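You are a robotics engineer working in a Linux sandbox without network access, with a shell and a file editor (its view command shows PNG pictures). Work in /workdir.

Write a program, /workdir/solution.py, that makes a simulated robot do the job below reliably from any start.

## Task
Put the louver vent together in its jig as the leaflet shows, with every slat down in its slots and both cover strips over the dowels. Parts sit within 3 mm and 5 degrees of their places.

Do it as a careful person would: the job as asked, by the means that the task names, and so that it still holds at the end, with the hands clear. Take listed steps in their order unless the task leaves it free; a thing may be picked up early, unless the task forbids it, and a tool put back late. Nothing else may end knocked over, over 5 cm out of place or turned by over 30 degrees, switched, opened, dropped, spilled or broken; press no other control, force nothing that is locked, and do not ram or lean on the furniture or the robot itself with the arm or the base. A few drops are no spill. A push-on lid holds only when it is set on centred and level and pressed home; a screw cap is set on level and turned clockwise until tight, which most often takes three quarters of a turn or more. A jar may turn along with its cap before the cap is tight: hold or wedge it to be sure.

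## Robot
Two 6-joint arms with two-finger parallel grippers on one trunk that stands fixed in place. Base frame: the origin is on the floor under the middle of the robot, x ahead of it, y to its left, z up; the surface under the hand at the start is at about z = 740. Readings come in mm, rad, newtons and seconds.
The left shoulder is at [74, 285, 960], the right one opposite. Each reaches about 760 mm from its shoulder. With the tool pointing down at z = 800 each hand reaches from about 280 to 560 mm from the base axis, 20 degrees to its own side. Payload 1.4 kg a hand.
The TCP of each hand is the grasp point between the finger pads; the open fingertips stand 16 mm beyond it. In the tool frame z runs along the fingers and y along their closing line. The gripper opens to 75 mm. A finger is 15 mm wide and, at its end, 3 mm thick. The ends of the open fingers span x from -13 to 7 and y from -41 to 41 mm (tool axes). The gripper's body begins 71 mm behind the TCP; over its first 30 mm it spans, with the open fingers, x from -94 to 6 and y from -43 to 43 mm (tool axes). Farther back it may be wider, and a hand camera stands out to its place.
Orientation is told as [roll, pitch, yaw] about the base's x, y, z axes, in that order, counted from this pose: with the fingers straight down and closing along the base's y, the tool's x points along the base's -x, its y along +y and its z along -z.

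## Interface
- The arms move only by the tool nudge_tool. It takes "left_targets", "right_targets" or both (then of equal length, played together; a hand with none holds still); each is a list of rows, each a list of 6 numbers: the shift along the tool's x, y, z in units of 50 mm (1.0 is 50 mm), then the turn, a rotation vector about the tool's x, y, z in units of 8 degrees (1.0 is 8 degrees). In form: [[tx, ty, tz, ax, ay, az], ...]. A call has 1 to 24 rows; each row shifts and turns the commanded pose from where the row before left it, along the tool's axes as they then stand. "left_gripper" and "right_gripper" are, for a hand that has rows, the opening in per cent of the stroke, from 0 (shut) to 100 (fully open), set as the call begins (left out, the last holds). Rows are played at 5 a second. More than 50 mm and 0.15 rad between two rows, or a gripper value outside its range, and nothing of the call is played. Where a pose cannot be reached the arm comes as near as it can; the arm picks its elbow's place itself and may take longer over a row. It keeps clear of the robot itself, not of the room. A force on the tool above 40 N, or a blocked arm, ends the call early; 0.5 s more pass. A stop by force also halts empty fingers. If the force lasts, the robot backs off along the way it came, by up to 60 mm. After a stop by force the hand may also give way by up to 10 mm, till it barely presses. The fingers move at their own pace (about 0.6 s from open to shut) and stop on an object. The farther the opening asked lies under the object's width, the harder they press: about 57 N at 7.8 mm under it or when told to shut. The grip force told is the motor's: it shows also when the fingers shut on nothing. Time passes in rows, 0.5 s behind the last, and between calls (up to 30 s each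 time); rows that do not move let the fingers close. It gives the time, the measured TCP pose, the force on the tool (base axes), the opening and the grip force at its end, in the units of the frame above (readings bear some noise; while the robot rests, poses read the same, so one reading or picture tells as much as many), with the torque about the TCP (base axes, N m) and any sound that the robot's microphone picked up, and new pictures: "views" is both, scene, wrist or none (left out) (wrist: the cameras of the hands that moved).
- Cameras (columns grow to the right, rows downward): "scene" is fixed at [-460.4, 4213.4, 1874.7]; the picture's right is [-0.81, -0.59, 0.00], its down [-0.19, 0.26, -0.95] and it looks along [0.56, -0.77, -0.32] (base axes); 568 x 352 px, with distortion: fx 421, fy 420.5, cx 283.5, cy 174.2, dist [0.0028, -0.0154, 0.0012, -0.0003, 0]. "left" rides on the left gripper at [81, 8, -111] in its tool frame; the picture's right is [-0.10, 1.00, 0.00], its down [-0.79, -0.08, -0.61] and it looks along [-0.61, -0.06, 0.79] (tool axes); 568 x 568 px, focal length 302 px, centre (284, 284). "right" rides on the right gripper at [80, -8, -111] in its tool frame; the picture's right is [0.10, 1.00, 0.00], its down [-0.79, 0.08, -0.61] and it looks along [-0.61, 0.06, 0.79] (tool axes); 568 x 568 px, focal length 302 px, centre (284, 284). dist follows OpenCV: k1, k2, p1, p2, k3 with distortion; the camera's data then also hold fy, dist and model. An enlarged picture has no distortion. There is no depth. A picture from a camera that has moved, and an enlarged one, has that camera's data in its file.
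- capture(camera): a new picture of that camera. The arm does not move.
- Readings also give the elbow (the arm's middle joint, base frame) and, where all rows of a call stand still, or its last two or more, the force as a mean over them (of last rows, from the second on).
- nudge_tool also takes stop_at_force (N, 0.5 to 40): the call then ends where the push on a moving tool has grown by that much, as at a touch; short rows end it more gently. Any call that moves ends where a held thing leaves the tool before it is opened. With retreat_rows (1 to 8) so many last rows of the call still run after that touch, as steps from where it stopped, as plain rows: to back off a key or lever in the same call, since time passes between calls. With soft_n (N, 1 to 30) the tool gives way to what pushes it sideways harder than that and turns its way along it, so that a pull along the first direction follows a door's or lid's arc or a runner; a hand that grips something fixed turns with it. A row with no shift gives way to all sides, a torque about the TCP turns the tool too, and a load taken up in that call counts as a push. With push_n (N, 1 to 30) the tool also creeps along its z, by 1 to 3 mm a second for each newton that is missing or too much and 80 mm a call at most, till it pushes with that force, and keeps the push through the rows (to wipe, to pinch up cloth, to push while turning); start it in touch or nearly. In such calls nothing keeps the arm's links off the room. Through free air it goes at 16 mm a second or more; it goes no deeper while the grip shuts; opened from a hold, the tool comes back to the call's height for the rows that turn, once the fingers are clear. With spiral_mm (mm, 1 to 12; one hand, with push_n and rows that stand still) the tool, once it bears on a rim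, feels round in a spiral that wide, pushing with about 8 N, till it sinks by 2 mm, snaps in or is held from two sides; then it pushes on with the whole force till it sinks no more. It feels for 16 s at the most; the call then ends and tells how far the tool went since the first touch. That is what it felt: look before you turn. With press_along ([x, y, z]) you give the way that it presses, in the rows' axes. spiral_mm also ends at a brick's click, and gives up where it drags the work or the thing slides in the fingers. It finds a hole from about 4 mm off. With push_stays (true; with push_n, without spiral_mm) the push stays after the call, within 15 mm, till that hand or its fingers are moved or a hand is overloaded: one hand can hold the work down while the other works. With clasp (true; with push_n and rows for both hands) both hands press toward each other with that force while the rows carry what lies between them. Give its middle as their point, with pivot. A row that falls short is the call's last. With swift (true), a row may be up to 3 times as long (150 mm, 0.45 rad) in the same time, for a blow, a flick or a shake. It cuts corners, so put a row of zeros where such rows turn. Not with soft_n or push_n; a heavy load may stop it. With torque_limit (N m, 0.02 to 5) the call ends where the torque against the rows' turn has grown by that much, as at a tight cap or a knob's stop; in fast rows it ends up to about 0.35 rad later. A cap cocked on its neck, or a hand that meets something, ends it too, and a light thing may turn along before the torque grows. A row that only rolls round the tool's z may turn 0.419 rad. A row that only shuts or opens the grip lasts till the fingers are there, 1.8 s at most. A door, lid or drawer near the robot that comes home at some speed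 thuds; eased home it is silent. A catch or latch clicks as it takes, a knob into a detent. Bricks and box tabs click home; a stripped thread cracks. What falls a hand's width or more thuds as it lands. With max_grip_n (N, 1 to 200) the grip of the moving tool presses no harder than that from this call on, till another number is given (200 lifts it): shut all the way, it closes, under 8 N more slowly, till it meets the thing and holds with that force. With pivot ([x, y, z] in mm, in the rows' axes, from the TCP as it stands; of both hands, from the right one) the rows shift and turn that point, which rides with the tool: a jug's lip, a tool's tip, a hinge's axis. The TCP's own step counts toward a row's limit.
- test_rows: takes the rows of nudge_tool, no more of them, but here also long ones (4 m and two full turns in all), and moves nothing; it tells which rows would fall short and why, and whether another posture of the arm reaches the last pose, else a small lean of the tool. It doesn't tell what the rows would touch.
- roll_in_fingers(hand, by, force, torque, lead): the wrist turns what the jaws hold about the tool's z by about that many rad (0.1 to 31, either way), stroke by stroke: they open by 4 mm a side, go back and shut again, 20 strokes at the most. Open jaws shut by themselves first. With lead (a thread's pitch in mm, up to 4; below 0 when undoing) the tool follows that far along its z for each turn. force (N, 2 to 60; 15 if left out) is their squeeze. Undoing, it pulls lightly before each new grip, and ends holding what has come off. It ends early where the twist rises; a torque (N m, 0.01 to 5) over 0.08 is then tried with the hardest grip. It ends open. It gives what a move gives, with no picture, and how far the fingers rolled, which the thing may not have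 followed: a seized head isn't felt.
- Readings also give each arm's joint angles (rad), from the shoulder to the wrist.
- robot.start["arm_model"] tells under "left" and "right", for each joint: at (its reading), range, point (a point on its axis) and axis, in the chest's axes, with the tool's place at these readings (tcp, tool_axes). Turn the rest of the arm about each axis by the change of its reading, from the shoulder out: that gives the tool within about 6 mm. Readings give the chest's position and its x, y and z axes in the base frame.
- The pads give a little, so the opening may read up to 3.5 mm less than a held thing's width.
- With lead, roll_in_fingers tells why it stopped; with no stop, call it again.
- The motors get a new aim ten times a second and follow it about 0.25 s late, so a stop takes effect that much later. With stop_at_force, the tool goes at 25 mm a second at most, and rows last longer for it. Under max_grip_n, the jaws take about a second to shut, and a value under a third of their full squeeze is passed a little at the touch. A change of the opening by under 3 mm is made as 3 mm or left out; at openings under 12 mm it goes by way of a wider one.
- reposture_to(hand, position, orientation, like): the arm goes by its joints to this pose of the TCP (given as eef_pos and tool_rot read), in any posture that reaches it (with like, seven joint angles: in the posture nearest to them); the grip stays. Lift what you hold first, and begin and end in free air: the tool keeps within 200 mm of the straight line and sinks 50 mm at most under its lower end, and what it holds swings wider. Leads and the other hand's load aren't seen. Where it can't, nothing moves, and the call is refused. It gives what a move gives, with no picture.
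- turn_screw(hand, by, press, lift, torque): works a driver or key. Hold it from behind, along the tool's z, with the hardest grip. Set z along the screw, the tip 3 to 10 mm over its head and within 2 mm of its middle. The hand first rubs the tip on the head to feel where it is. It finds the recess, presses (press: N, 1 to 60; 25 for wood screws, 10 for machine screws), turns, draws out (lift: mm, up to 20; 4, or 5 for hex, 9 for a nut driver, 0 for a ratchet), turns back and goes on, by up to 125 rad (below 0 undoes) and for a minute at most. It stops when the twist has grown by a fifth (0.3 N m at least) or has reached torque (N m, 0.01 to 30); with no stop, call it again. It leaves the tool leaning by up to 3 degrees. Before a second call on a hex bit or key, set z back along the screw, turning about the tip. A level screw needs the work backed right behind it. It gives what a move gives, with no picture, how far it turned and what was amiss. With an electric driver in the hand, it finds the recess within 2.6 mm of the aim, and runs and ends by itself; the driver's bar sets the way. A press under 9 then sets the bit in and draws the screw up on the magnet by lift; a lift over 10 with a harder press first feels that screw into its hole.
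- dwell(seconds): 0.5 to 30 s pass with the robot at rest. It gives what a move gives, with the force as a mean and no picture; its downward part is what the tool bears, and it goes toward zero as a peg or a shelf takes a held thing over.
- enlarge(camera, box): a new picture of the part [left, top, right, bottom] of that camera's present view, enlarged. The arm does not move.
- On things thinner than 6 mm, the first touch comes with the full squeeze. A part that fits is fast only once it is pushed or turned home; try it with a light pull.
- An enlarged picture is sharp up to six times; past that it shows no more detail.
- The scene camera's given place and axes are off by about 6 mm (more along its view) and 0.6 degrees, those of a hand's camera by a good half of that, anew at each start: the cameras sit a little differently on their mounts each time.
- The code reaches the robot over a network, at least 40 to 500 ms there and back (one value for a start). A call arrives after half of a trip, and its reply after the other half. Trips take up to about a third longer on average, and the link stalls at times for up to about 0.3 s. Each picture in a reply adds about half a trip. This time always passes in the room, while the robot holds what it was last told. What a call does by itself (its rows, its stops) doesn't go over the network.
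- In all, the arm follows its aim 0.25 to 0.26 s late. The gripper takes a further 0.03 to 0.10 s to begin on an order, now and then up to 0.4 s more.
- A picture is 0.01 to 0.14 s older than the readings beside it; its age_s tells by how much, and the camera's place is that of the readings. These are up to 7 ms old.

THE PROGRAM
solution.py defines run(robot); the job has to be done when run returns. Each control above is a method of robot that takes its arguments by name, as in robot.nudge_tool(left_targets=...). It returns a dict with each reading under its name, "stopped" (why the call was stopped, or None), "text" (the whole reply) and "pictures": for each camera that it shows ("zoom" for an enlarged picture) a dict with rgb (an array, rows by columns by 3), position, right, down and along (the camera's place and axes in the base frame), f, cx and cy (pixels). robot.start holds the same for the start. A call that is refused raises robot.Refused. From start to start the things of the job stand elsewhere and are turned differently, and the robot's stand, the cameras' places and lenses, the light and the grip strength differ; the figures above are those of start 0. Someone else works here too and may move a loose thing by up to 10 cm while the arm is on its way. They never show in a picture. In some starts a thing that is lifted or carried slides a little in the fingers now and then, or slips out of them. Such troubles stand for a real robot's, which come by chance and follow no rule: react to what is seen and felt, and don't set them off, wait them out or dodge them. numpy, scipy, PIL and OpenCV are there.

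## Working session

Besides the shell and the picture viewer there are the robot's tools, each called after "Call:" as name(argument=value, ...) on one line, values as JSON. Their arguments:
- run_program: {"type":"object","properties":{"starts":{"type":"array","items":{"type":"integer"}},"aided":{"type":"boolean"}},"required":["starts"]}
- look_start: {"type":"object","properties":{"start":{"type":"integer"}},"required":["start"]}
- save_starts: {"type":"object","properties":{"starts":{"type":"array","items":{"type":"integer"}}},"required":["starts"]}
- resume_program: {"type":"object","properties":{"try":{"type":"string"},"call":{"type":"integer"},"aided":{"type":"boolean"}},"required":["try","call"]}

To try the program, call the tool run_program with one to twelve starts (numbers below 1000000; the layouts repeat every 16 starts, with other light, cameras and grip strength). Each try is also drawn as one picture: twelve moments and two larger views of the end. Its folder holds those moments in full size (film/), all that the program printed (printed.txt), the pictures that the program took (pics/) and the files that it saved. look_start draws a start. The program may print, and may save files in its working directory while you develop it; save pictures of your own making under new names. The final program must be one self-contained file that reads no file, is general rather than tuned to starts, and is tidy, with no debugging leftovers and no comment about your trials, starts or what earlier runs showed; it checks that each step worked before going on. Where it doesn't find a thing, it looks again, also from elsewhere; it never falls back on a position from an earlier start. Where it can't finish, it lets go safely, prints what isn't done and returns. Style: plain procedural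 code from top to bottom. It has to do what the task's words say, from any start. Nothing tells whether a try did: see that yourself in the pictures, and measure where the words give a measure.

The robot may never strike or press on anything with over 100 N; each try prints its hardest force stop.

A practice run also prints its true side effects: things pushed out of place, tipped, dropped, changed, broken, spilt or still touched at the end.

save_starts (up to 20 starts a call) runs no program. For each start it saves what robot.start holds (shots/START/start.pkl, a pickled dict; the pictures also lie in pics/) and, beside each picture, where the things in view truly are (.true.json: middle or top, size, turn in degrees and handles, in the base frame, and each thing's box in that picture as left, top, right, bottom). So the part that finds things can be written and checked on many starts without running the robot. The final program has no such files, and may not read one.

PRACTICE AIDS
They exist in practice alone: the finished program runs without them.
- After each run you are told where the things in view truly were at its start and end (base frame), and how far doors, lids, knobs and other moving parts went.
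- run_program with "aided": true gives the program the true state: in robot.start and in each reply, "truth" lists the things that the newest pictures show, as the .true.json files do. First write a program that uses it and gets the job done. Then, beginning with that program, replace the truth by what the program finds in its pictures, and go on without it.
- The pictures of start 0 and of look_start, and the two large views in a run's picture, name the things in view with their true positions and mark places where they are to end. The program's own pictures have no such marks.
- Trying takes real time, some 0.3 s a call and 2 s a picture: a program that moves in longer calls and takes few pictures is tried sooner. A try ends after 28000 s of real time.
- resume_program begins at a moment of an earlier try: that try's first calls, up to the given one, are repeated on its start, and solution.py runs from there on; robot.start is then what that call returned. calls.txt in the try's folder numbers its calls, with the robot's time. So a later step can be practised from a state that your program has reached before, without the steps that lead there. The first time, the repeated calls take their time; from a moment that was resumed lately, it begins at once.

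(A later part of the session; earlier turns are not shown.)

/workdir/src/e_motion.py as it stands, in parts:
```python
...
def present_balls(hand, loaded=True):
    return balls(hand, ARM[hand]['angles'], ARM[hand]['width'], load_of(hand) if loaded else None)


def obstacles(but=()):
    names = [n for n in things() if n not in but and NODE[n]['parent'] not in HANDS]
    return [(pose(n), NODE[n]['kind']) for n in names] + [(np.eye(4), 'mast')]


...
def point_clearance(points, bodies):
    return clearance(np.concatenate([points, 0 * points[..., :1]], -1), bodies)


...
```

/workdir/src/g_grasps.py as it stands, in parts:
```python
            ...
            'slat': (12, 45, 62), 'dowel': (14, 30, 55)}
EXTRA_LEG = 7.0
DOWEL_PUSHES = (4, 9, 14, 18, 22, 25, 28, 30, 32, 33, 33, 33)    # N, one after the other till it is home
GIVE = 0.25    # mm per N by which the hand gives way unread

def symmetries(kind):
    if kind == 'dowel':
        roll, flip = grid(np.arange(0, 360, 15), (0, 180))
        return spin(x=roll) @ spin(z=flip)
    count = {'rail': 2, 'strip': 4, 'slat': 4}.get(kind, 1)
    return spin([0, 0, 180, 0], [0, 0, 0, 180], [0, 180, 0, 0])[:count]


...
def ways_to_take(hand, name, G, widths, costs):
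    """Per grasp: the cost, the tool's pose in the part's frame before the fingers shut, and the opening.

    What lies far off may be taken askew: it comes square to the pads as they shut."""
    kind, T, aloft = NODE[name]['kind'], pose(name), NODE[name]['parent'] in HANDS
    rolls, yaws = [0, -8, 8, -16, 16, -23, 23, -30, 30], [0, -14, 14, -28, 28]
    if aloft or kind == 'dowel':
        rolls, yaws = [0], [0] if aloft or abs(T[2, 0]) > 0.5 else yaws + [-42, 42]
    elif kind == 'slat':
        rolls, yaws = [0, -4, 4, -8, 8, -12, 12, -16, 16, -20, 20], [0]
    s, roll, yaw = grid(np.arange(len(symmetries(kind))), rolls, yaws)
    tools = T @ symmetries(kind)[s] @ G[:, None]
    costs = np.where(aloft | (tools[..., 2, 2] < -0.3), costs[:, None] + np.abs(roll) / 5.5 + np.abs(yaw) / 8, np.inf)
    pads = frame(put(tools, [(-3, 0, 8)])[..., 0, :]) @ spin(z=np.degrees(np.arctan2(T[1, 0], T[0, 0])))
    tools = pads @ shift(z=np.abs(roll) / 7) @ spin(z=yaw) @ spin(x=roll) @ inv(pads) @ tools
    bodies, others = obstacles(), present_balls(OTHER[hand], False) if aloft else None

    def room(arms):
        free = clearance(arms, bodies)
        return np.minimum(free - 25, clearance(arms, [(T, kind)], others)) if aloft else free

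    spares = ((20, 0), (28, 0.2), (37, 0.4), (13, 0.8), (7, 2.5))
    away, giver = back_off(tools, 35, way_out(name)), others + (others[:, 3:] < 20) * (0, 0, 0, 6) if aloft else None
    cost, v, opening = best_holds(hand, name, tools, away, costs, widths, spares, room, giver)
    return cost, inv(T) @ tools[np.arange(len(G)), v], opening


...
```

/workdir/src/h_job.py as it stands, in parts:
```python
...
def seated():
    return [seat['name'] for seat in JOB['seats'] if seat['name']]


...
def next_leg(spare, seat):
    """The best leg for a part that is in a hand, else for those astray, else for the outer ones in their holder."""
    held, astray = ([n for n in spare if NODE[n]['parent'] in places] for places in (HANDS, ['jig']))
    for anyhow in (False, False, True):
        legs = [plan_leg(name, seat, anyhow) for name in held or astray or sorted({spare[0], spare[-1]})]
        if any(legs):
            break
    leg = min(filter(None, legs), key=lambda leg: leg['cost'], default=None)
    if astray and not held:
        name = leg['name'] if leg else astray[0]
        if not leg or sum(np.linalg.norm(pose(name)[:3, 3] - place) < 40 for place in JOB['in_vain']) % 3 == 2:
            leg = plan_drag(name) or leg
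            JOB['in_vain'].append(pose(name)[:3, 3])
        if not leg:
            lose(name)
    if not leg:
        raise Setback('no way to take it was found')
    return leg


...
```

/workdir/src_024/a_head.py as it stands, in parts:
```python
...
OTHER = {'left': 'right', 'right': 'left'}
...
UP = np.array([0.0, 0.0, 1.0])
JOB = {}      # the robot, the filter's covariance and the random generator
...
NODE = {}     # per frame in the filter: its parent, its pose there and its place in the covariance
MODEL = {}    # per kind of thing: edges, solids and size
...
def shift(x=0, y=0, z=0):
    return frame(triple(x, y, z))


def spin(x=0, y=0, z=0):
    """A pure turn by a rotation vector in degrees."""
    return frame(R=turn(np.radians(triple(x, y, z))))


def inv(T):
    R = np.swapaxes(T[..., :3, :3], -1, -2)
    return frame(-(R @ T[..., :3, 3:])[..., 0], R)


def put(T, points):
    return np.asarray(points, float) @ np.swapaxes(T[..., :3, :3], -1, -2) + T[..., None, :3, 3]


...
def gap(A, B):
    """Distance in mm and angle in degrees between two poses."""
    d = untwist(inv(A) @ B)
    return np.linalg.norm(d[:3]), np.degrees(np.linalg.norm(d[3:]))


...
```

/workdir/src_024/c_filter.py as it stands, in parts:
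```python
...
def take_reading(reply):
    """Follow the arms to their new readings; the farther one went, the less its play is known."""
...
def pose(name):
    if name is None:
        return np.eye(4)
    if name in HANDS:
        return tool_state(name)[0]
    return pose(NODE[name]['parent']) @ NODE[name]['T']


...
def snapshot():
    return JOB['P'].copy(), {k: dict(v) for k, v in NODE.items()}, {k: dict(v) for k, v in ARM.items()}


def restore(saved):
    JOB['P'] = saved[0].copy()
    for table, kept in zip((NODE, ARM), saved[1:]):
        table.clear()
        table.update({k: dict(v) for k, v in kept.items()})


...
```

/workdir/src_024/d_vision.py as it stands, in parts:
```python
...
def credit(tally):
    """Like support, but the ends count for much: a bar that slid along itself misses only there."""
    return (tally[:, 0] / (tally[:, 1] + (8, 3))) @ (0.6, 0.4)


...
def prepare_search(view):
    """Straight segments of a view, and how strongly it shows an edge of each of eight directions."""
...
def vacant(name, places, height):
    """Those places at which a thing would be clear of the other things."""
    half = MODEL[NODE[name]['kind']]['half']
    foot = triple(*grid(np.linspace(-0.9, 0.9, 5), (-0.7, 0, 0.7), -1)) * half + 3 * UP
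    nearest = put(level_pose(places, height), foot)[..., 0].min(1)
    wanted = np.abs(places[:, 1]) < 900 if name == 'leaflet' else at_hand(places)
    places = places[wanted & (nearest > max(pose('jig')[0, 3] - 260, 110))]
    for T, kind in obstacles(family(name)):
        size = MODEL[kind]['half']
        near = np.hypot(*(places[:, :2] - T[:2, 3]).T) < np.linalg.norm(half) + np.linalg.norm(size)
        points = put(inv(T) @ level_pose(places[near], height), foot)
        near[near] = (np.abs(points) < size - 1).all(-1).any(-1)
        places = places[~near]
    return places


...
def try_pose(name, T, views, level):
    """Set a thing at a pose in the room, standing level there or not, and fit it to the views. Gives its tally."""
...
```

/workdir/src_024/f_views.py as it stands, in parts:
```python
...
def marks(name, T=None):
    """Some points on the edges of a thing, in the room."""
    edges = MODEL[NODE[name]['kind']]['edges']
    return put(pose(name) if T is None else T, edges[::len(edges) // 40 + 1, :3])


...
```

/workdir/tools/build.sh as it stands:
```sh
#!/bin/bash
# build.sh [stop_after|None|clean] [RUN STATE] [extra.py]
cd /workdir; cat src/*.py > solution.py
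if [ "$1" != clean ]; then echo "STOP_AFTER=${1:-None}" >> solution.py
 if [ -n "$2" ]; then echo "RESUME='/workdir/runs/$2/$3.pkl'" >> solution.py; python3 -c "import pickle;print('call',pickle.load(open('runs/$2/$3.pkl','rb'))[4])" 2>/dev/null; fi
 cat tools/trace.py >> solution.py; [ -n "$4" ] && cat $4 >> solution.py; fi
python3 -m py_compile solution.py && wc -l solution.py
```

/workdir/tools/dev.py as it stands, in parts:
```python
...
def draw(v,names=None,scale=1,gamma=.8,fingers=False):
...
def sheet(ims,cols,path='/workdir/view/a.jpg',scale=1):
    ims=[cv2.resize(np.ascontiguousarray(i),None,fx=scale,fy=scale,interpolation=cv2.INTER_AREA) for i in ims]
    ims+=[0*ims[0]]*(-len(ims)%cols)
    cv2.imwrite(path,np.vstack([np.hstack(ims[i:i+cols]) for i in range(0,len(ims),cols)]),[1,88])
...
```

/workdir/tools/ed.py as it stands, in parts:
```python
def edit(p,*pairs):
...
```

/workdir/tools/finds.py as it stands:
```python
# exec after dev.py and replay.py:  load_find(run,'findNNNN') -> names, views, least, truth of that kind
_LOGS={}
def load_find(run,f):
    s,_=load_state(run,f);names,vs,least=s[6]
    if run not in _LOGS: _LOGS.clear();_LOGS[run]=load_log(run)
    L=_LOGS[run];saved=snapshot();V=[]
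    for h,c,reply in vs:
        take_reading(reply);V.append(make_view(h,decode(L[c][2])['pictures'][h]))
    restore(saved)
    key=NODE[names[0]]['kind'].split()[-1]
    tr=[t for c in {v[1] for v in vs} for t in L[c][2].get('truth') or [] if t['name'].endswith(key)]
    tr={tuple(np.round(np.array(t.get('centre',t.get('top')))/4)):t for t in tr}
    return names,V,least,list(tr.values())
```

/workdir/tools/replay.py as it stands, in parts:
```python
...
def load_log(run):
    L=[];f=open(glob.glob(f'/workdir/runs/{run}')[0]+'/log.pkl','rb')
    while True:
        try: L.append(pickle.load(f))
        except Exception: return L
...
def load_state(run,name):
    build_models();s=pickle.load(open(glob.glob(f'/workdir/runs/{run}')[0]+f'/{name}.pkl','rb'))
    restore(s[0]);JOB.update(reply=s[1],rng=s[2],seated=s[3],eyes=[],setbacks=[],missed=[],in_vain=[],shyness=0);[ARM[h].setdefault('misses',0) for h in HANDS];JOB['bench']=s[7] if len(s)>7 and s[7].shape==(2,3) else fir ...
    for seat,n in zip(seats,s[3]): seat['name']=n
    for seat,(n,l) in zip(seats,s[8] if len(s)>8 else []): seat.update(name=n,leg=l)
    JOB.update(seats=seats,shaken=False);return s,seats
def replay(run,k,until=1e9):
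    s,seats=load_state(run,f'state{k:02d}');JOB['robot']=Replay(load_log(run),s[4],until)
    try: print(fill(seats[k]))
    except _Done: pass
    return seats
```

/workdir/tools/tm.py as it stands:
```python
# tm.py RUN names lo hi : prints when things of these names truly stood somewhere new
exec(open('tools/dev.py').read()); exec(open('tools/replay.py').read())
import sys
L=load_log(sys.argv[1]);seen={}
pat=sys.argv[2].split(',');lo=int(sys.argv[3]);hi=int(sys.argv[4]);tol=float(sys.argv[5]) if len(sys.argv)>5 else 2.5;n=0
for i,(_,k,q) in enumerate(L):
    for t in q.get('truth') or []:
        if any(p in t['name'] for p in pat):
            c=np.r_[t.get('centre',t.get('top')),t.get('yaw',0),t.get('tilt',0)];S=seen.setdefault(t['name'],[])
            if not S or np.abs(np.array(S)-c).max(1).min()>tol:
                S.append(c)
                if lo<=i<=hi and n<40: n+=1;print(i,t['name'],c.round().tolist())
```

```bash
cd /workdir && cp -r src src_026 && cat > /tmp/e1.py <<'E'
exec(open('/workdir/tools/ed.py').read())
edit('src/g_grasps.py',
("""    What lies far off may be taken askew: it comes square to the pads as they shut.\"\"\"""",
"""    What lies far off may be taken askew: it swings square to the pads as they shut, if it has the room.\"\"\""""),
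("""    tools = pads @ shift(z=np.abs(roll) / 7) @ spin(z=yaw) @ spin(x=roll) @ inv(pads) @ tools
    bodies, others = obstacles(), present_balls(OTHER[hand], False) if aloft else None
""",
"""    tools = pads @ shift(z=np.abs(roll) / 7) @ spin(z=yaw) @ spin(x=roll) @ inv(pads) @ tools
    g, v = np.nonzero((costs < np.inf) & (yaw != 0) & (roll == 0))
    swung = put(pads[g, v] @ spin(z=yaw[v]) @ inv(pads[g, v]), marks(name)[::3] + 3 * UP)
    costs[g[:, None], v[:, None] + len(yaws) * np.arange(len(rolls))] += BLOCKED * (
        point_clearance(swung, obstacles([name])) < -2)[:, None]
    bodies, others = obstacles(), present_balls(OTHER[hand], False) if aloft else None
"""),
("EXTRA_LEG = 7.0\n","EXTRA_LEG = 7.0\nBLOCKED = 40.0    # the cost of a grasp that would swing a part against something\n"))
E
python3 /tmp/e1.py; sed -n '/^def ways_to_take/,/^def ways_to_seat/p' src/g_grasps.py; cat tools/dev.py
```

```text
def ways_to_take(hand, name, G, widths, costs):
    """Per grasp: the cost, the tool's pose in the part's frame before the fingers shut, and the opening.

    What lies far off may be taken askew: it swings square to the pads as they shut, if it has the room."""
    kind, T, aloft = NODE[name]['kind'], pose(name), NODE[name]['parent'] in HANDS
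    rolls, yaws = [0, -8, 8, -16, 16, -23, 23, -30, 30], [0, -14, 14, -28, 28]
    if aloft or kind == 'dowel':
        rolls, yaws = [0], [0] if aloft or abs(T[2, 0]) > 0.5 else yaws + [-42, 42]
    elif kind == 'slat':
        rolls, yaws = [0, -4, 4, -8, 8, -12, 12, -16, 16, -20, 20], [0]
    s, roll, yaw = grid(np.arange(len(symmetries(kind))), rolls, yaws)
    tools = T @ symmetries(kind)[s] @ G[:, None]
    costs = np.where(aloft | (tools[..., 2, 2] < -0.3), costs[:, None] + np.abs(roll) / 5.5 + np.abs(yaw) / 8, np.inf)
    pads = frame(put(tools, [(-3, 0, 8)])[..., 0, :]) @ spin(z=np.degrees(np.arctan2(T[1, 0], T[0, 0])))
    tools = pads @ shift(z=np.abs(roll) / 7) @ spin(z=yaw) @ spin(x=roll) @ inv(pads) @ tools
    g, v = np.nonzero((costs < np.inf) & (yaw != 0) & (roll == 0))
    swung = put(pads[g, v] @ spin(z=yaw[v]) @ inv(pads[g, v]), marks(name)[::3] + 3 * UP)
    costs[g[:, None], v[:, None] + len(yaws) * np.arange(len(rolls))] += BLOCKED * (
        point_clearance(swung, obstacles([name])) < -2)[:, None]
    bodies, others = obstacles(), present_balls(OTHER[hand], False) if aloft else None

    def room(arms):
        free = clearance(arms, bodies)
        return np.minimum(free - 25, clearance(arms, [(T, kind)], others)) if aloft else free

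    spares = ((20, 0), (28, 0.2), (37, 0.4), (13, 0.8), (7, 2.5))
    away, giver = back_off(tools, 35, way_out(name)), others + (others[:, 3:] < 20) * (0, 0, 0, 6) if aloft else None
    cost, v, opening = best_holds(hand, name, tools, away, costs, widths, spares, room, giver)
    return cost, inv(T) @ tools[np.arange(len(G)), v], opening


def ways_to_seat(hand, name, seat, G, widths, costs):
import os,sys,glob,pickle,time
os.environ['OMP_NUM_THREADS']=os.environ['OPENBLAS_NUM_THREADS']='1'
for _f in sorted(glob.glob('/workdir/src/*.py')): exec(compile(open(_f).read(),_f,'exec'))
np.set_printoptions(precision=2,suppress=True,linewidth=190)
def rgb_of(v): return np.clip(np.exp(v['log'])-12,0,255).astype(np.uint8)
def draw(v,names=None,scale=1,gamma=.8,fingers=False):
    im=(255*(rgb_of(v)[...,::-1]/255.)**gamma).astype(np.uint8)
    im=cv2.resize(im,None,fx=scale,fy=scale,interpolation=cv2.INTER_CUBIC);C=pose(v['hand']+' camera');B=bodies_in_room(v['hand'])
    L=[(NODE[n]['kind'],pose(n),B) for n in (things() if names is None else names)]
    if fingers: L+=[(k,pose(v['hand'])@o,[]) for k,o in finger_offsets(ARM[v['hand']]['width']).items()]
    for k,T,B in L:
        e,uv,n,J=visible_edges(v,C,k,T,B)
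        for p,q in zip((uv+.5)*scale-.5,n):
            t=np.array([q[1],-q[0]])*1.2*scale
            cv2.line(im,tuple(((p-t)*16).astype(int).tolist()),tuple(((p+t)*16).astype(int).tolist()),(0,255,0),1,cv2.LINE_AA,4)
    return im[::-1,::-1]
def sheet(ims,cols,path='/workdir/view/a.jpg',scale=1):
    ims=[cv2.resize(np.ascontiguousarray(i),None,fx=scale,fy=scale,interpolation=cv2.INTER_AREA) for i in ims]
    ims+=[0*ims[0]]*(-len(ims)%cols)
    cv2.imwrite(path,np.vstack([np.hstack(ims[i:i+cols]) for i in range(0,len(ims),cols)]),[1,88])
def load_survey(run):
    L=pickle.load(open(f'/workdir/runs/{run}/log.pkl','rb'));NODE.clear();ARM.clear();build_models();start_filter(L[0]);V=[]
    for r in L[1:]:
        take_reading(r)
        for h,p in (r.get('pictures') or {}).items(): V.append(make_view(h,p))
    return L,V
def truth_of(L):
    T={}
    for r in L:
        tr=r.get('truth') or []
        for t in (tr['things'] if isinstance(tr,dict) else tr): T[(t['name'],tuple(t['centre']))]=t
    return list(T.values())
def miss(name,TR):
    key=NODE[name]['kind'].split()[-1];c=[t for t in TR if t['name'].endswith(key)]
    if not c: return np.full(2,np.nan)
    d=[pose(name)[:2,3]-t['centre'][:2] for t in c];return min(d,key=np.linalg.norm)
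def ortho(v,T,P):
    return sample(rgb_of(v),project(v,put(inv(pose(v['hand']+' camera'))@T,P.reshape(-1,3))).reshape(P.shape[:2]+(2,)))[...,::-1].copy()
def full_survey(run):
    L,V=load_survey(run);sight_jig(V[0]);sight_jig(V[7])
    for v in V: measure_all(v)
    list_things();o=[]
    for n in ('comb','near stile','far stile','strip 1','strip 2','rail 1','rail 2','block','leaflet'):
        find(n,V,least=.3);o.append(JOB['score'][0])
        if n=='far stile': tell_stiles_apart(V)
    return L,V,np.array(o)
```

```bash
cd /workdir && cat > /tmp/e1.py <<'E'
exec(open('/workdir/tools/ed.py').read())
edit('src/g_grasps.py',
(("    g, v = np.nonzero((costs < np.inf) & (yaw != 0) & (roll == 0))","    bodies, others = obstacles(), present"),
"""    askew = (costs < np.inf) & (yaw != 0)
    swung = put((pads @ spin(z=yaw) @ inv(pads))[askew], marks(name)[::3] + 3 * UP)
    costs[askew] += BLOCKED * (point_clearance(swung, obstacles([name])) < -2)
"""))
edit('src/h_job.py',
("""        if not leg or sum(np.linalg.norm(pose(name)[:3, 3] - place) < 40 for place in JOB['in_vain']) % 3 == 2:
""","""        tries = sum(np.linalg.norm(pose(name)[:3, 3] - place) < 40 for place in JOB['in_vain'])
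        if not leg or (leg['cost'] > BLOCKED and not anyhow) or tries % 3 == 2:
"""))
E
cat tools/ed.py; python3 /tmp/e1.py; sed -n '/^def ways_to_take/,/def room/p' src/g_grasps.py
cat > /tmp/n1.py <<'E'
exec(open('tools/dev.py').read()); exec(open('tools/replay.py').read())
for run in sorted(glob.glob('runs/02[24]_*'))[int(sys.argv[1])::2]:
    run=os.path.basename(run);o=[]
    for k in (0,1,2,3,16,17):
        try: s,seats=load_state(run,f'state{k:02d}')
        except Exception as e: continue
        seat=seats[k];spare=[n for n,d in NODE.items() if d['kind']==seat['kind'] and n not in seated()]
        t=time.time()
        try: leg=next_leg(spare,seat)
        except Setback: o.append(f'{k}:NONE');continue
        if 'touch' in leg: o.append(f'{k}:DRAG');continue
        a=min(gap(leg['approach'],S@leg['grasp'])[1] for S in symmetries(seat['kind'])) if 'approach' in leg else -1
        o.append(f"{k}:{leg['cost']:.0f}/{a:.0f}/{time.time()-t:.0f}s")
    print(run,*o,flush=True)
E
(python3 /tmp/n1.py 0 > /tmp/n1a.txt 2>&1 &  python3 /tmp/n1.py 1 > /tmp/n1b.txt 2>&1; wait); cat /tmp/n1a.txt /tmp/n1b.txt
```

```text
def edit(p,*pairs):
    p='/workdir/'+p;s=open(p).read()
    for a,b in pairs:
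        if isinstance(a,tuple):
            i=s.index(a[0]);j=s.index(a[1],i) if a[1] else len(s);s=s[:i]+b+s[j:]
        else:
            assert s.count(a)==1,(p,a,s.count(a));s=s.replace(a,b)
    open(p,'w').write(s)
def ways_to_take(hand, name, G, widths, costs):
    """Per grasp: the cost, the tool's pose in the part's frame before the fingers shut, and the opening.

    What lies far off may be taken askew: it swings square to the pads as they shut, if it has the room."""
    kind, T, aloft = NODE[name]['kind'], pose(name), NODE[name]['parent'] in HANDS
    rolls, yaws = [0, -8, 8, -16, 16, -23, 23, -30, 30], [0, -14, 14, -28, 28]
    if aloft or kind == 'dowel':
        rolls, yaws = [0], [0] if aloft or abs(T[2, 0]) > 0.5 else yaws + [-42, 42]
    elif kind == 'slat':
        rolls, yaws = [0, -4, 4, -8, 8, -12, 12, -16, 16, -20, 20], [0]
    s, roll, yaw = grid(np.arange(len(symmetries(kind))), rolls, yaws)
    tools = T @ symmetries(kind)[s] @ G[:, None]
    costs = np.where(aloft | (tools[..., 2, 2] < -0.3), costs[:, None] + np.abs(roll) / 5.5 + np.abs(yaw) / 8, np.inf)
    pads = frame(put(tools, [(-3, 0, 8)])[..., 0, :]) @ spin(z=np.degrees(np.arctan2(T[1, 0], T[0, 0])))
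    tools = pads @ shift(z=np.abs(roll) / 7) @ spin(z=yaw) @ spin(x=roll) @ inv(pads) @ tools
    askew = (costs < np.inf) & (yaw != 0)
    swung = put((pads @ spin(z=yaw) @ inv(pads))[askew], marks(name)[::3] + 3 * UP)
    costs[askew] += BLOCKED * (point_clearance(swung, obstacles([name])) < -2)
    bodies, others = obstacles(), present_balls(OTHER[hand], False) if aloft else None

    def room(arms):
022_start208 0:1/0/1s 1:0/0/1s 2:12/0/4s 3:6/30/1s 16:2/0/1s 17:1/0/1s
022_start211 0:7/0/1s 1:0/0/1s 2:13/0/3s 3:0/0/1s 16:8/0/1s 17:2/0/0s
022_start214 0:1/0/1s 1:0/0/1s 2:12/0/4s 3:0/0/1s 16:2/0/1s 17:1/0/1s
022_start217 0:0/0/1s 1:0/0/1s 2:2/0/1s 3:4/23/1s 16:1/0/1s 17:1/0/1s
022_start219 0:0/0/1s 1:0/0/1s 2:14/0/5s 3:4/16/1s 16:1/0/1s 17:2/0/1s
022_start221 0:4/0/0s 1:0/0/1s 2:14/8/4s 3:2/8/1s 16:5/0/1s 17:2/0/1s
024_start400 0:1/0/1s 1:0/0/1s 2:13/0/4s
024_start402 0:1/0/1s 1:8/0/2s 2:13/0/4s 3:3/16/1s 16:2/0/1s 17:1/0/1s
024_start404 0:5/0/1s 1:0/0/1s 2:13/0/4s 3:11/33/1s 16:7/0/1s 17:2/0/1s
024_start406 0:1/0/1s 1:0/0/1s 2:12/0/4s 3:4/8/1s 16:2/0/1s 17:1/0/1s
024_start409 0:0/0/1s 1:0/0/1s 2:2/0/1s 3:4/23/1s
024_start413 0:4/0/1s 1:0/0/1s 2:14/8/4s 3:6/30/1s 16:5/0/1s 17:2/0/1s
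022_start210 0:1/0/1s 1:8/0/2s 2:13/0/4s 3:0/0/1s 16:2/0/1s 17:1/0/1s
022_start212 0:5/0/1s 1:0/0/1s 2:13/0/3s 3:11/33/1s 16:7/0/1s 17:2/0/1s
022_start215 0:0/0/1s 1:0/0/1s 2:4/16/5s 3:2/8/1s 16:1/0/1s 17:1/0/1s
022_start218 0:4/0/1s 1:0/0/1s 2:15/14/3s 3:11/33/0s 16:6/0/1s 17:1/0/1s
022_start220 0:0/0/1s 1:0/0/1s 2:11/0/4s 3:0/0/1s 16:1/0/1s 17:1/0/1s
022_start223 0:0/0/1s 1:0/0/0s 2:8/23/2s 3:4/23/1s 16:1/0/1s 17:1/0/1s
024_start401 0:0/0/1s 1:0/0/1s 2:4/0/1s
024_start403 0:7/0/0s 1:0/0/1s 2:13/0/3s 3:3/0/1s 16:9/0/1s 17:DRAG
024_start405 0:1/0/1s 1:0/0/1s 2:14/0/5s 3:5/16/1s 16:2/0/1s 17:2/0/1s
024_start407 0:0/0/1s 1:0/0/1s 2:4/16/4s 3:2/8/1s 16:1/0/1s 17:1/0/1s
024_start410 0:4/0/0s 1:0/0/1s 2:15/14/4s 3:11/33/0s 16:6/0/1s 17:2/0/1s
024_start415 0:0/0/1s 1:0/0/1s 2:8/23/2s 3:5/23/1s 16:1/0/1s 17:1/0/1s
```

```bash
cd /workdir && cat > /tmp/f1.py <<'E'
exec(open('tools/dev.py').read()); exec(open('tools/replay.py').read());exec(open('tools/finds.py').read())
_LOGS['026_start403']=[None]*1028+load_log('026_start403')
names,V,least,tr=load_find('026_start403','find1073');name=names[0]
sights=[]
for view in V:
    take_reading(view['reply']);prepare_search(view);sights.append((view,pose(view['hand']+' camera')))
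s=snapshot()
for mode in (0,1):
    if mode: NODE['leaflet']['known']=False;s=snapshot()
    for m in (level_guesses,fallen_guesses):
        for T in m(name,sights):
            t=try_pose(name,T,V,m is level_guesses);print(mode,m.__name__,T[:3,3],pose(name)[:3,3],pose(name)[:2,0],t.round().ravel(),round(credit(t),2),point_clearance(pose(name)[None,:3,3],obstacles([name])));restore(s)
T=shift(721,115,746)@spin(z=-86)
t=try_pose(name,T,V,True);print('true',pose(name)[:3,3],t.round().ravel(),credit(t))
sheet([draw(v,[name],1.3) for v in V],2)
E
python3 /tmp/f1.py 2>&1 | tail -32
```

```text
0 level_guesses [ 729.46 -509.72  746.  ] [ 729.46 -509.72  746.  ] [-1.    0.01] [ 46. 112.   2.   6.] 0.32 5.999999999999318
0 level_guesses [ 761.16 -496.71  746.  ] [ 761.16 -496.71  746.  ] [1.   0.01] [ 40. 114.   5.  15.] 0.31 5.999999999999318
0 level_guesses [ 760.18 -508.93  746.  ] [ 760.18 -508.93  746.  ] [-1.    0.01] [ 42. 118.   6.  21.] 0.29 5.999999999999318
0 level_guesses [ 797.79 -512.26  746.  ] [ 797.79 -512.26  746.  ] [1. 0.] [ 42. 108.   3.  21.] 0.26 5.999999999999318
0 level_guesses [ 723.76 -493.65  746.  ] [ 723.76 -493.65  746.  ] [1.   0.01] [ 43. 115.   1.   5.] 0.25 5.999999999999318
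0 fallen_guesses [723.69 113.46 762.53] [725.08 109.48 763.36] [ 0.1  -0.99] [103. 197.  11.  46.] 0.39 18.858933449341244
0 fallen_guesses [420.99 140.65 778.19] [420.64 140.71 776.69] [-1.   -0.07] [41. 54.  5. 24.] 0.47 -5.5565162029126345
0 fallen_guesses [416.56 111.2  801.14] [416.34 112.12 800.24] [-0.99 -0.09] [46. 65.  2. 27.] 0.41 9.969331882621145
0 fallen_guesses [726.1   81.36 753.68] [725.77  81.04 754.24] [ 0.08 -1.  ] [ 92. 198.   6.  46.] 0.32 14.244886286584915
0 fallen_guesses [422.55 201.65 826.32] [423.21 201.67 827.04] [ 0.99 -0.1 ] [44. 63.  4. 23.] 0.43 16.98955975757916
1 level_guesses [728.27 103.19 746.  ] [728.72 102.68 746.04] [-0.06  1.  ] [143. 203.  33.  49.] 0.66 6.036697280760791
1 level_guesses [ 726.07 -513.11  746.  ] [ 726.07 -513.11  746.  ] [-1.  0.] [ 46. 110.   2.   6.] 0.32 5.999999999999318
1 level_guesses [ 726.47 -512.3   746.  ] [ 726.47 -512.3   746.  ] [1. 0.] [ 46. 111.   2.   6.] 0.32 5.999999999999318
1 fallen_guesses [726.82 104.65 750.19] [728.25 103.23 748.38] [-0.06  1.  ] [148. 204.  33.  49.] 0.67 8.378675688511748
1 fallen_guesses [727.82  93.49 750.4 ] [728.97  97.22 747.79] [ 0.07 -1.  ] [143. 209.  12.  42.] 0.5 7.789733509425105
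1 fallen_guesses [725.58 123.83 752.36] [724.82 121.17 753.16] [ 0.04 -1.  ] [100. 197.  10.  56.] 0.36 13.160828794423537
1 fallen_guesses [798.21 -21.71 753.09] [797.89 -19.48 754.3 ] [ 0.2  -0.98] [ 97. 191.   2.  17.] 0.34 14.298242879698478
1 fallen_guesses [802.81 -38.38 748.37] [802.66 -36.26 750.67] [ 0.19 -0.98] [ 97. 193.   1.  16.] 0.32 10.666739959956772
true [726.12 114.02 746.1 ] [124. 203.  18.  49.] 0.4936075174770614
```

```bash
cd /workdir && cat > /tmp/e1.py <<'E'
exec(open('/workdir/tools/ed.py').read())
edit('src/d_vision.py',
("""        size = MODEL[kind]['half']
        near = np.hypot(""","""        size = MODEL[kind]['half'] - np.array([40, 40, 0]) * (kind == 'leaflet')    # its place is only roughly known
        near = np.hypot("""))
E
python3 /tmp/e1.py; python3 /tmp/f1.py 2>&1 | head -3; tools/build.sh None 024_start403 state17
```

```text
0 level_guesses [728.63 103.56 746.  ] [728.79 102.75 746.04] [-0.06  1.  ] [131. 186.  33.  49.] 0.66 6.037194309992287
0 level_guesses [ 726.77 -511.4   746.  ] [ 726.77 -511.4   746.  ] [1.   0.01] [ 46. 111.   2.   6.] 0.32 5.999999999999318
0 fallen_guesses [723.96 109.89 762.19] [724.67 106.74 757.19] [ 0.09 -1.  ] [135. 208.  10.  38.] 0.47 17.190072909641003
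call 1028
2533 solution.py
```

Call:
resume_program(try="024_start403", call=1028, aided=true)

```text
start 403: the program ran to its end; ended at 2672 s after 113 calls; force stops 0; side effects: none; picture: runs/027_start403/film.png
truly, at the start (base frame, mm): slotted stile middle [510.0, 323.0, 759.0], turned 3.0 degrees; short rail middle [469.0, -478.0, 759.0], turned -2.0 degrees; cover strip middle [520.0, 453.0, 746.0], turned 0.0 degrees; slotted stile middle [506.0, 399.0, 759.0], turned -1.0 degrees; short rail middle [730.0, -306.0, 759.0], turned -146.0 degrees; cover strip middle [622.0, 582.0, 746.0], turned -163.0 degrees; louver slat middle [375.0, -218.0, 766.0], turned 90.0 degrees; louver slat middle [403.0, -219.0, 766.0], turned 179.0 degrees; louver slat middle [431.0, -220.0, 766.0], turned 90.0 degrees; louver slat middle [459.0, -221.0, 766.0], turned 90.0 degrees; louver slat middle [487.0, -221.0, 766.0], turned 90.0 degrees; louver slat middle [515.0, -222.0, 766.0], turned 90.0 degrees; louver slat middle [543.0, -223.0, 766.0], turned 90.0 degrees; louver slat middle [571.0, -224.0, 766.0], turned 90.0 degrees; dowel middle [417.0, -356.0, 774.0], turned -93.0 degrees; dowel middle [462.0, -358.0, 774.0], turned -93.0 degrees
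truly, at the end (base frame, mm): slotted stile middle [409.0, 71.0, 771.0], turned -90.0 degrees; short rail middle [509.0, 219.0, 771.0], turned 180.0 degrees; cover strip middle [409.0, 71.0, 796.0], turned -90.0 degrees; slotted stile middle [611.0, 70.0, 771.0], turned -90.0 degrees; short rail middle [510.0, -79.0, 771.0], turned 180.0 degrees; cover strip middle [611.0, 70.0, 796.0], turned 90.0 degrees; louver slat middle [509.0, 178.0, 772.0], turned -90.0 degrees; louver slat middle [509.0, 147.0, 772.0], turned -90.0 degrees; louver slat middle [509.0, 117.0, 772.0], turned -90.0 degrees; louver slat middle [510.0, 86.0, 772.0], turned -90.0 degrees; louver slat middle [510.0, 56.0, 772.0], turned -90.0 degrees; louver slat middle [509.0, 25.0, 772.0], turned -90.0 degrees; louver slat middle [509.0, -5.0, 772.0], turned -90.0 degrees; louver slat middle [510.0, -36.0, 772.0], turned -90.0 degrees; dowel middle [409.0, -78.0, 781.0], turned -46.0 degrees; dowel middle [611.0, -79.0, 781.0], turned -75.0 degrees
seated 18
```

```bash
cd /workdir && cat runs/027_start403/trace.txt | cut -c1-220 | head -60; python3 tools/tm.py 027_start403 strip 0 200 4
```

```text
[1028] SEAT 17 near strip t=1 cpu=1
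[1029] LEG DRAG strip 2 left cost -1.4 at [118.7   0.5   7.7] z [0.64, -0.31, -0.7] by [-17.2 175.2   0. ] to [684.1 299.9 745.8]
[1029]   drag []
[1029]   park ['right']
[1036]   refit strip 2 True v [245] moved [ 1.  -0.1 -0.1  0.  -0.  -0.1] tally [25, 29, 12, 13]
[1044]   search ['strip 2']
[1051]   find ['strip 2'] True [('strip 2', [682.0, 254.0, 749.0], 100)] v 246 247
[1053] LEG strip 2 left cost 13.9 tip [-134.3    0.     0.5] z [0.57, 0.0, -0.82] open 47 askew 23 lift 0.0 rel 50
[1057]   refit strip 2 True v [249] moved [ 1.6  1.3  2.2  0.4 -0.1 -0.2] tally [94, 107, 9, 16]
[1059]   settle l 2 [ 0.4 -0.5  1.7  0.   0.3 -0.2]
[1061]   grip l 0 -> 0.0 37.1N
[1062]   grip l 47 -> 46.5 0.0N
[1063] SETBACK in take : the fingers missed the strip 2
[1064]   search ['strip 2']
[1071]   find ['strip 2'] False [] v 250 251
[1075]   find ['strip 2'] True [('strip 2', [682.0, 253.0, 747.0], 100)] v 250 252
[1077] LEG DRAG strip 2 left cost -6.6 at [140.4   0.2  -8.5] z [0.46, -0.19, -0.87] by [-135.2  198.1    0. ] to [586.  464.  746.8]
[1077]   drag []
[1077]   park ['right']
[1082]   refit strip 2 True v [254] moved [-0.1  1.   0.9  0.2 -0.2  0.3] tally [33, 40, 12, 13]
[1084]   settle l 1 [ 0.5  0.7  1.  -0.   0.2  0. ]
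[1090]   search ['strip 2']
[1097]   find ['strip 2'] True [('strip 2', [589.0, 448.0, 746.0], -64)] v 255 256
[1099] LEG strip 2 left cost 3.9 tip [-22.9   0.    0.5] z [0.57, 0.0, -0.82] open 54 askew 14 lift 0.0 rel 50
[1103]   refit strip 2 True v [258] moved [-0.4  0.9  0.3  1.6  0.1 -0. ] tally [71, 83, 0, 0]
[1106]   refit strip 2 True v [259] moved [ 0.3  0.3 -0.3 -1.1 -0.   0.1] tally [79, 94, 21, 24]
[1109]   settle l 1 [ 0.6 -0.4 -0.9  0.  -0.3  0. ]
[1111]   grip l 0 -> 33.0 54.8N
[1115]   refit strip 2 True v [260] moved [ 0.3 -0.3 -1.8 -0.1 -0.2 -0.4] tally [26, 58, 0, 0]
[1116] LEG strip 2 left cost 0.0 tip [-23.2   0.1   2.4] z [0.57, 0.01, -0.82] lift 0.0 rel 49
[1119]   settle l 1 [ 2.1  0.6  0.   0.3  0.7 -0.5]
[1125]   refit strip 2 True v [261, 262] moved [ 5.2 -0.  -0.3 -0.5  0.2  0. ] tally [72, 100, 13, 15] [47, 58, 0, 0]
[1127]   off [ 0.4  0.4 13.   0.4  0.1 13.1] F [-0.4, -0.3, -0.9]
[1128]   off [ 0.3  0.2 -0.1  0.3  1.2 -0.1] F [-0.6, -0.2, 1.3]
[1134]   refit strip 2 True v [263, 265] moved [ 0.3  0.  -0.1  0.1 -0.   0.1] tally [63, 89, 16, 17] [48, 54, 0, 0]
[1134]   off [0.7 0.3 0.6 0.7 1.3 1.5] F [0.5, -0.6, 3.3]
[1135]   grip l 49 -> 48.8 0.1N
[1141]   refit strip 2 True v [266, 268] moved [ 0.5 -0.6  0.  -0.4  0.1  0. ] tally [67, 99, 12, 16] [53, 59, 0, 0]
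[1141]   off [ 0.5 -0.7  0.4  0.5 -0.6 -0.4] F 
[1141] END 18 t=220 cpu=27 rss=290
0 cover strip [697.0, 136.0, 746.0, -80.0, 180.0]
0 cover strip [610.0, 70.0, 796.0, 90.0, 0.0]
13 cover strip [691.0, 171.0, 746.0, -79.0, 180.0]
14 cover strip [676.0, 265.0, 746.0, -80.0, 180.0]
58 cover strip [651.0, 319.0, 746.0, -72.0, 180.0]
59 cover strip [594.0, 427.0, 746.0, -66.0, 180.0]
60 cover strip [577.0, 458.0, 746.0, -64.0, 180.0]
83 cover strip [583.0, 459.0, 746.0, -50.0, 178.0]
84 cover strip [582.0, 459.0, 773.0, -50.0, 179.0]
85 cover strip [581.0, 459.0, 807.0, -50.0, 179.0]
89 cover strip [481.0, 142.0, 863.0, -80.0, 179.0]
90 cover strip [411.0, 71.0, 832.0, -90.0, 179.0]
98 cover strip [409.0, 70.0, 822.0, -90.0, 179.0]
99 cover strip [409.0, 71.0, 809.0, -90.0, 180.0]
100 cover strip [409.0, 71.0, 796.0, -90.0, 180.0]
```

```bash
cd /workdir && cat > /tmp/e1.py <<'E'
exec(open('/workdir/tools/ed.py').read())
edit('src/g_grasps.py',
("""    costs = np.where(aloft | (tools[..., 2, 2] < -0.3), costs[:, None] + np.abs(roll) / 5.5 + np.abs(yaw) / 8, np.inf)
""","""    costs = np.where(aloft | (tools[..., 2, 2] < -0.3), costs[:, None] + np.abs(roll) / 5.5 + np.abs(yaw) / 8, np.inf)
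    thick = 4 * MODEL[kind]['half'][1:].prod() / widths
    costs[np.outer(widths / thick, np.abs(np.sin(np.radians(roll)))) > 0.55] = np.inf    # a finger would pass over it
"""))
E
python3 /tmp/e1.py; awk -F'[][]' '$2>=860 && $2<=1000' runs/024_start409/trace.txt | cut -c1-190 | head -60; ls runs/024_start409/sb*; tools/build.sh None 024_start409 sb0937
```

```text
[862]   find ['slat 7'] True [('slat 7', [375.0, -194.0, 776.0], 61)] v 193 195
[864]   off [  11.3 -182.6  126.4  -82.6  -35.5   63.9] F 
[864] LEG slat 7 left cost 16.4 tip [-0.5 -3.2  0. ] z [0.71, 0.71, -0.0] open 56 askew 8 stop [456.  -90.6 910.7] aloft True
[864]   park ['right']
[871]   refit slat 7 True v [197] moved [ 0.1  1.2 -1.   0.1  0.2 -0. ] tally [31, 33, 1, 2]
[875]   refit slat 7 True v [199] moved [-1.6  1.   0.6 -0.5  0.  -0. ] tally [33, 44, 12, 16]
[880]   settle l 4 [ 1.5 -0.1  0.2  0.   0.2 -0.1]
[882]   STOPPED stopped in row 3 (left hand): the held thing left the tool; the commanded pose is now the measured one
[882]   grip l 0 -> 0.0 39.4N
[883]   grip l 56 -> 56.3 0.0N
[884] SETBACK in take : the fingers missed the slat 7
[885]   off [  10.8 -184.9  124.8  -82.4  -38.    62.8] F 
[885]   search ['slat 7']
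[892]   find ['slat 7'] False [] v 200 201
[897]   find ['slat 7'] True [('slat 7', [390.0, -209.0, 774.0], -121)] v 200 202
[899]   off [  23.6 -193.   136.   -64.2  -51.    70.6] F 
[899] LEG slat 7 left cost 19.0 tip [-34.6  -3.2   0. ] z [0.71, 0.71, -0.0] open 56 askew 20 stop [ 350.9 -159.1  891.5] aloft True
[903]   refit slat 7 True v [204] moved [-2.2  0.8  1.1  3.1 -0.1  1.2] tally [36, 51, 6, 12]
[907]   settle l 4 [-0.3  0.8 -1.   0.  -0.2  0.2]
[909]   grip l 0 -> 0.0 40.5N
[910]   grip l 56 -> 56.5 0.1N
[911] SETBACK in take : the fingers missed the slat 7
[912]   off [  25.8 -193.   132.8  -62.3  -49.3   71.1] F 
[912]   search ['slat 7']
[921]   find ['slat 7'] True [('slat 7', [404.0, -216.0, 772.0], -130)] v 205 206
[923]   off [  25.8 -192.7  135.7  -39.9  -64.9   77.6] F 
[923] LEG slat 7 right cost 102.6 tip [10.7 -1.1  0. ] z [0.41, 0.91, -0.0] open 56 askew 0 lift 1.5 rel 0
[923]   park ['left']
[930]   refit slat 7 True v [208] moved [ 0.4  0.  -0.5 -0.1 -0.2 -0.1] tally [40, 41, 5, 6]
[932]   settle r 2 [-0.4  0.1 -1.7 -0.1 -0.1  0.1]
[934]   grip r 0 -> 34.7 51.3N
[937] SETBACK in next_leg : no way to take it was found
[938] SETBACK in next_leg : no way to take it was found
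[939] SETBACK in next_leg : no way to take it was found
[940] SETBACK in next_leg : no way to take it was found
[941]   put_away ['right']
[943]   settle r 1 [-0.9 -0.8 -0.5 -0.1 -0.2  0.1]
[945]   grip r 53 -> 52.7 0.0N
[946]   off [ 174.3 -206.7  132.2  113.5 -101.5   45.7] F 
[946] LEG slat 7 right cost 106.0 tip [10.7  0.3 -0. ] z [0.21, 0.98, -0.0] open 56 askew 0 lift 1.5 rel 0
[950]   refit slat 7 True v [210] moved [ 0.4  0.7  0.2 -0.   0.1 -0. ] tally [32, 33, 6, 6]
[953]   settle r 3 [0.2 0.  1.4 0.  0.1 0.2]
[955]   grip r 0 -> 34.7 51.5N
[958] SETBACK in next_leg : no way to take it was found
[959] SETBACK in next_leg : no way to take it was found
[960] SETBACK in next_leg : no way to take it was found
[961] SETBACK in next_leg : no way to take it was found
[962]   put_away ['right']
[964]   settle r 1 [ 0.9  0.8  2.3 -0.2  0.1 -0. ]
[966]   grip r 53 -> 52.7 0.1N
[967]   off [ 208.6 -260.3  179.3   49.6 -121.3   62.7] F 
[967] LEG slat 7 right cost 103.9 tip [10.7  0.3 -0. ] z [0.21, 0.98, -0.0] open 56 askew 0 lift 1.5 rel 0
[971]   refit slat 7 True v [212] moved [ 0.4  0.8  1.2 -0.   0.  -0.1] tally [32, 33, 6, 6]
[974]   settle r 3 [ 0.9  0.3  1.7 -0.3  0.1  0.1]
[976]   grip r 0 -> 34.7 52.0N
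[979] SETBACK in next_leg : no way to take it was found
[980] SETBACK in next_leg : no way to take it was found
[981] SETBACK in next_leg : no way to take it was found
[982] SETBACK in next_leg : no way to take it was found
[983]   put_away ['right']
runs/024_start409/sb0196.pkl
runs/024_start409/sb0226.pkl
runs/024_start409/sb0793.pkl
runs/024_start409/sb0823.pkl
runs/024_start409/sb0849.pkl
runs/024_start409/sb0884.pkl
runs/024_start409/sb0911.pkl
runs/024_start409/sb0937.pkl
runs/024_start409/sb0938.pkl
runs/024_start409/sb0939.pkl
runs/024_start409/sb0940.pkl
runs/024_start409/sb0958.pkl
runs/024_start409/sb0959.pkl
runs/024_start409/sb0960.pkl
runs/024_start409/sb0961.pkl
runs/024_start409/sb0979.pkl
runs/024_start409/sb0980.pkl
runs/024_start409/sb0981.pkl
runs/024_start409/sb0982.pkl
runs/024_start409/sb0999.pkl
runs/024_start409/sb1000.pkl
runs/024_start409/sb1001.pkl
runs/024_start409/sb1002.pkl
runs/024_start409/sb1008.pkl
runs/024_start409/sb1033.pkl
runs/024_start409/sb1034.pkl
runs/024_start409/sb1035.pkl
call 937
2535 solution.py
```

```bash
cd /workdir && grep SEAT runs/024_start409/trace.txt | tail -1; N=$(grep SEAT runs/024_start409/trace.txt | tail -1 | awk '{print $3+1}'); tools/build.sh $N 024_start409 sb0884
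```

```text
[779] SEAT 14 slat 7 from the left t=1599 cpu=109
call 884
2535 solution.py
```

Call:
resume_program(try="024_start409", call=884, aided=true)

```text
start 409: the program ran to its end; ended at 2266 s after 88 calls; force stops 0; side effects: none; picture: runs/028_start409/film.png
truly, at the start (base frame, mm): slotted stile middle [437.0, 255.0, 759.0], turned 0.0 degrees; short rail middle [416.0, -517.0, 759.0], turned -179.0 degrees; cover strip middle [465.0, 441.0, 746.0], turned -4.0 degrees; slotted stile middle [409.0, 325.0, 759.0], turned 0.0 degrees; short rail middle [654.0, -322.0, 759.0], turned 91.0 degrees; cover strip middle [518.0, 526.0, 746.0], turned 2.0 degrees; louver slat middle [250.0, -273.0, 766.0], turned 90.0 degrees; louver slat middle [278.0, -273.0, 766.0], turned 90.0 degrees; louver slat middle [306.0, -273.0, 766.0], turned 90.0 degrees; louver slat middle [334.0, -273.0, 766.0], turned 90.0 degrees; louver slat middle [362.0, -273.0, 766.0], turned 90.0 degrees; louver slat middle [390.0, -273.0, 766.0], turned 90.0 degrees; louver slat middle [418.0, -273.0, 766.0], turned 90.0 degrees; louver slat middle [446.0, -274.0, 766.0], turned 90.0 degrees; dowel middle [354.0, -446.0, 774.0], turned -78.0 degrees; dowel middle [398.0, -437.0, 774.0], turned -78.0 degrees
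truly, at the end (base frame, mm): slotted stile middle [308.0, 21.0, 771.0], turned -90.0 degrees; short rail middle [410.0, 170.0, 771.0], turned 180.0 degrees; cover strip middle [465.0, 441.0, 746.0], turned -4.0 degrees; slotted stile middle [511.0, 21.0, 771.0], turned -90.0 degrees; short rail middle [410.0, -129.0, 771.0], turned -180.0 degrees; cover strip middle [518.0, 526.0, 746.0], turned 2.0 degrees; louver slat middle [250.0, -272.0, 766.0], turned -162.0 degrees; louver slat middle [410.0, -55.0, 772.0], turned 90.0 degrees; louver slat middle [409.0, -25.0, 772.0], turned -90.0 degrees; louver slat middle [410.0, 6.0, 772.0], turned -90.0 degrees; louver slat middle [410.0, 36.0, 772.0], turned -90.0 degrees; louver slat middle [410.0, 67.0, 772.0], turned -90.0 degrees; louver slat middle [410.0, 97.0, 772.0], turned -90.0 degrees; louver slat middle [409.0, 128.0, 772.0], turned -90.0 degrees; dowel middle [511.0, -129.0, 781.0], turned -44.0 degrees; dowel middle [309.0, -129.0, 781.0], turned -30.0 degrees
seated 15
```

```bash
cd /workdir && cat runs/028_start409/trace.txt | cut -c1-200 | head -60
```

```text
[884] SEAT 14 slat 7 from the left t=2014 cpu=2
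[885]   search ['slat 7']
[892]   find ['slat 7'] False [] v 200 201
[897]   find ['slat 7'] True [('slat 7', [391.0, -208.0, 775.0], -121)] v 200 202
[899] LEG slat 7 right cost 102.0 tip [-0.7  1.8 -0. ] z [0.0, 1.0, -0.0] open 56 askew 0 lift 1.5 rel 0
[899]   park ['left']
[906]   refit slat 7 True v [204] moved [ 0.8  0.4 -0.1 -0.1  0.4 -0.2] tally [49, 51, 5, 6]
[910]   grip r 0 -> 34.7 52.0N
[913] LEG slat 7 right cost 109.4 tip [-0.7  1.8 -0. ] z [0.0, 1.0, -0.0] stop [ 361.5 -141.5  879.2] aloft True
[917] LEG slat 7 left cost 15.8 tip [-23.2   0.   10.9] z [0.71, 0.0, -0.71] open 26 askew 0 stop [430.8 -22.9 926. ] aloft True
[922]   refit slat 7 True v [206] moved [ 2.3 -1.6 -0.2 -2.8  0.2  0.2] tally [46, 61, 3, 4]
[924]   settle l 2 [ 0.1 -0.4  1.5  0.2  0.2 -0.1]
[926]   grip l 0 -> 5.0 51.7N
[927]   grip r 55 -> 54.7 0.1N
[929] LEG slat 7 left cost 9.0 tip [-23.2   0.   10.9] z [0.71, 0.0, -0.71] stop [360.7  73.2 919.1] aloft True
[934]   settle l 3 [ 0.3  0.2  0.4 -0.1  0.  -0.2]
[935] LEG slat 7 right cost 5.1 tip [-12.1   0.    6. ] z [0.0, 0.0, -1.0] open 26 askew 0 lift 1.5 rel 22
[940]   refit slat 7 True v [208] moved [-0.9 -0.  -1.3 -0.1  0.3 -0.2] tally [45, 58, 4, 4]
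[944]   grip r 0 -> 4.9 52.6N
[945]   grip l 25 -> 25.0 0.1N
[947] LEG slat 7 right cost 0.0 tip [-12.1   0.    6. ] z [0.0, 0.0, -1.0] lift 1.5 rel 21
[950]   settle r 1 [ 0.3  0.6 -2.2  0.1 -0.1 -0.1]
[956]   refit slat 7 True v [209, 210] moved [-1.5 -0.3 -2.4  0.7  0.2 -0.4] tally [42, 55, 10, 12] [19, 22, 2, 2]
[960]   off [ 0.3 -0.3 24.6  0.3 -0.6 24.5] F [-0.1, -0.1, -0.7]
[961]   off [ 0.  -0.3 -0.   0.  -1.2 -0.2] F [-0.1, -0.4, -0.5]
[966]   refit slat 7 True v [211, 212] moved [ 0.   0.3 -0.4  0.3  0.1  0. ] tally [31, 34, 0, 0] [12, 22, 2, 2]
[966]   off [ 0.5  0.4  0.1  0.5 -0.2 -0.3] F [-0.6, 0.6, -0.3]
[967]   grip r 21 -> 20.9 0.1N
[972]   refit slat 7 True v [213, 214] moved [-0.5  0.2 -1.5  1.3  0.  -0.1] tally [32, 33, 0, 0] [24, 29, 3, 3]
[972]   off [-0.5  0.4 -1.5 -0.5  0.  -1.6] F 
[972] END 15 t=2307 cpu=20 rss=234
```

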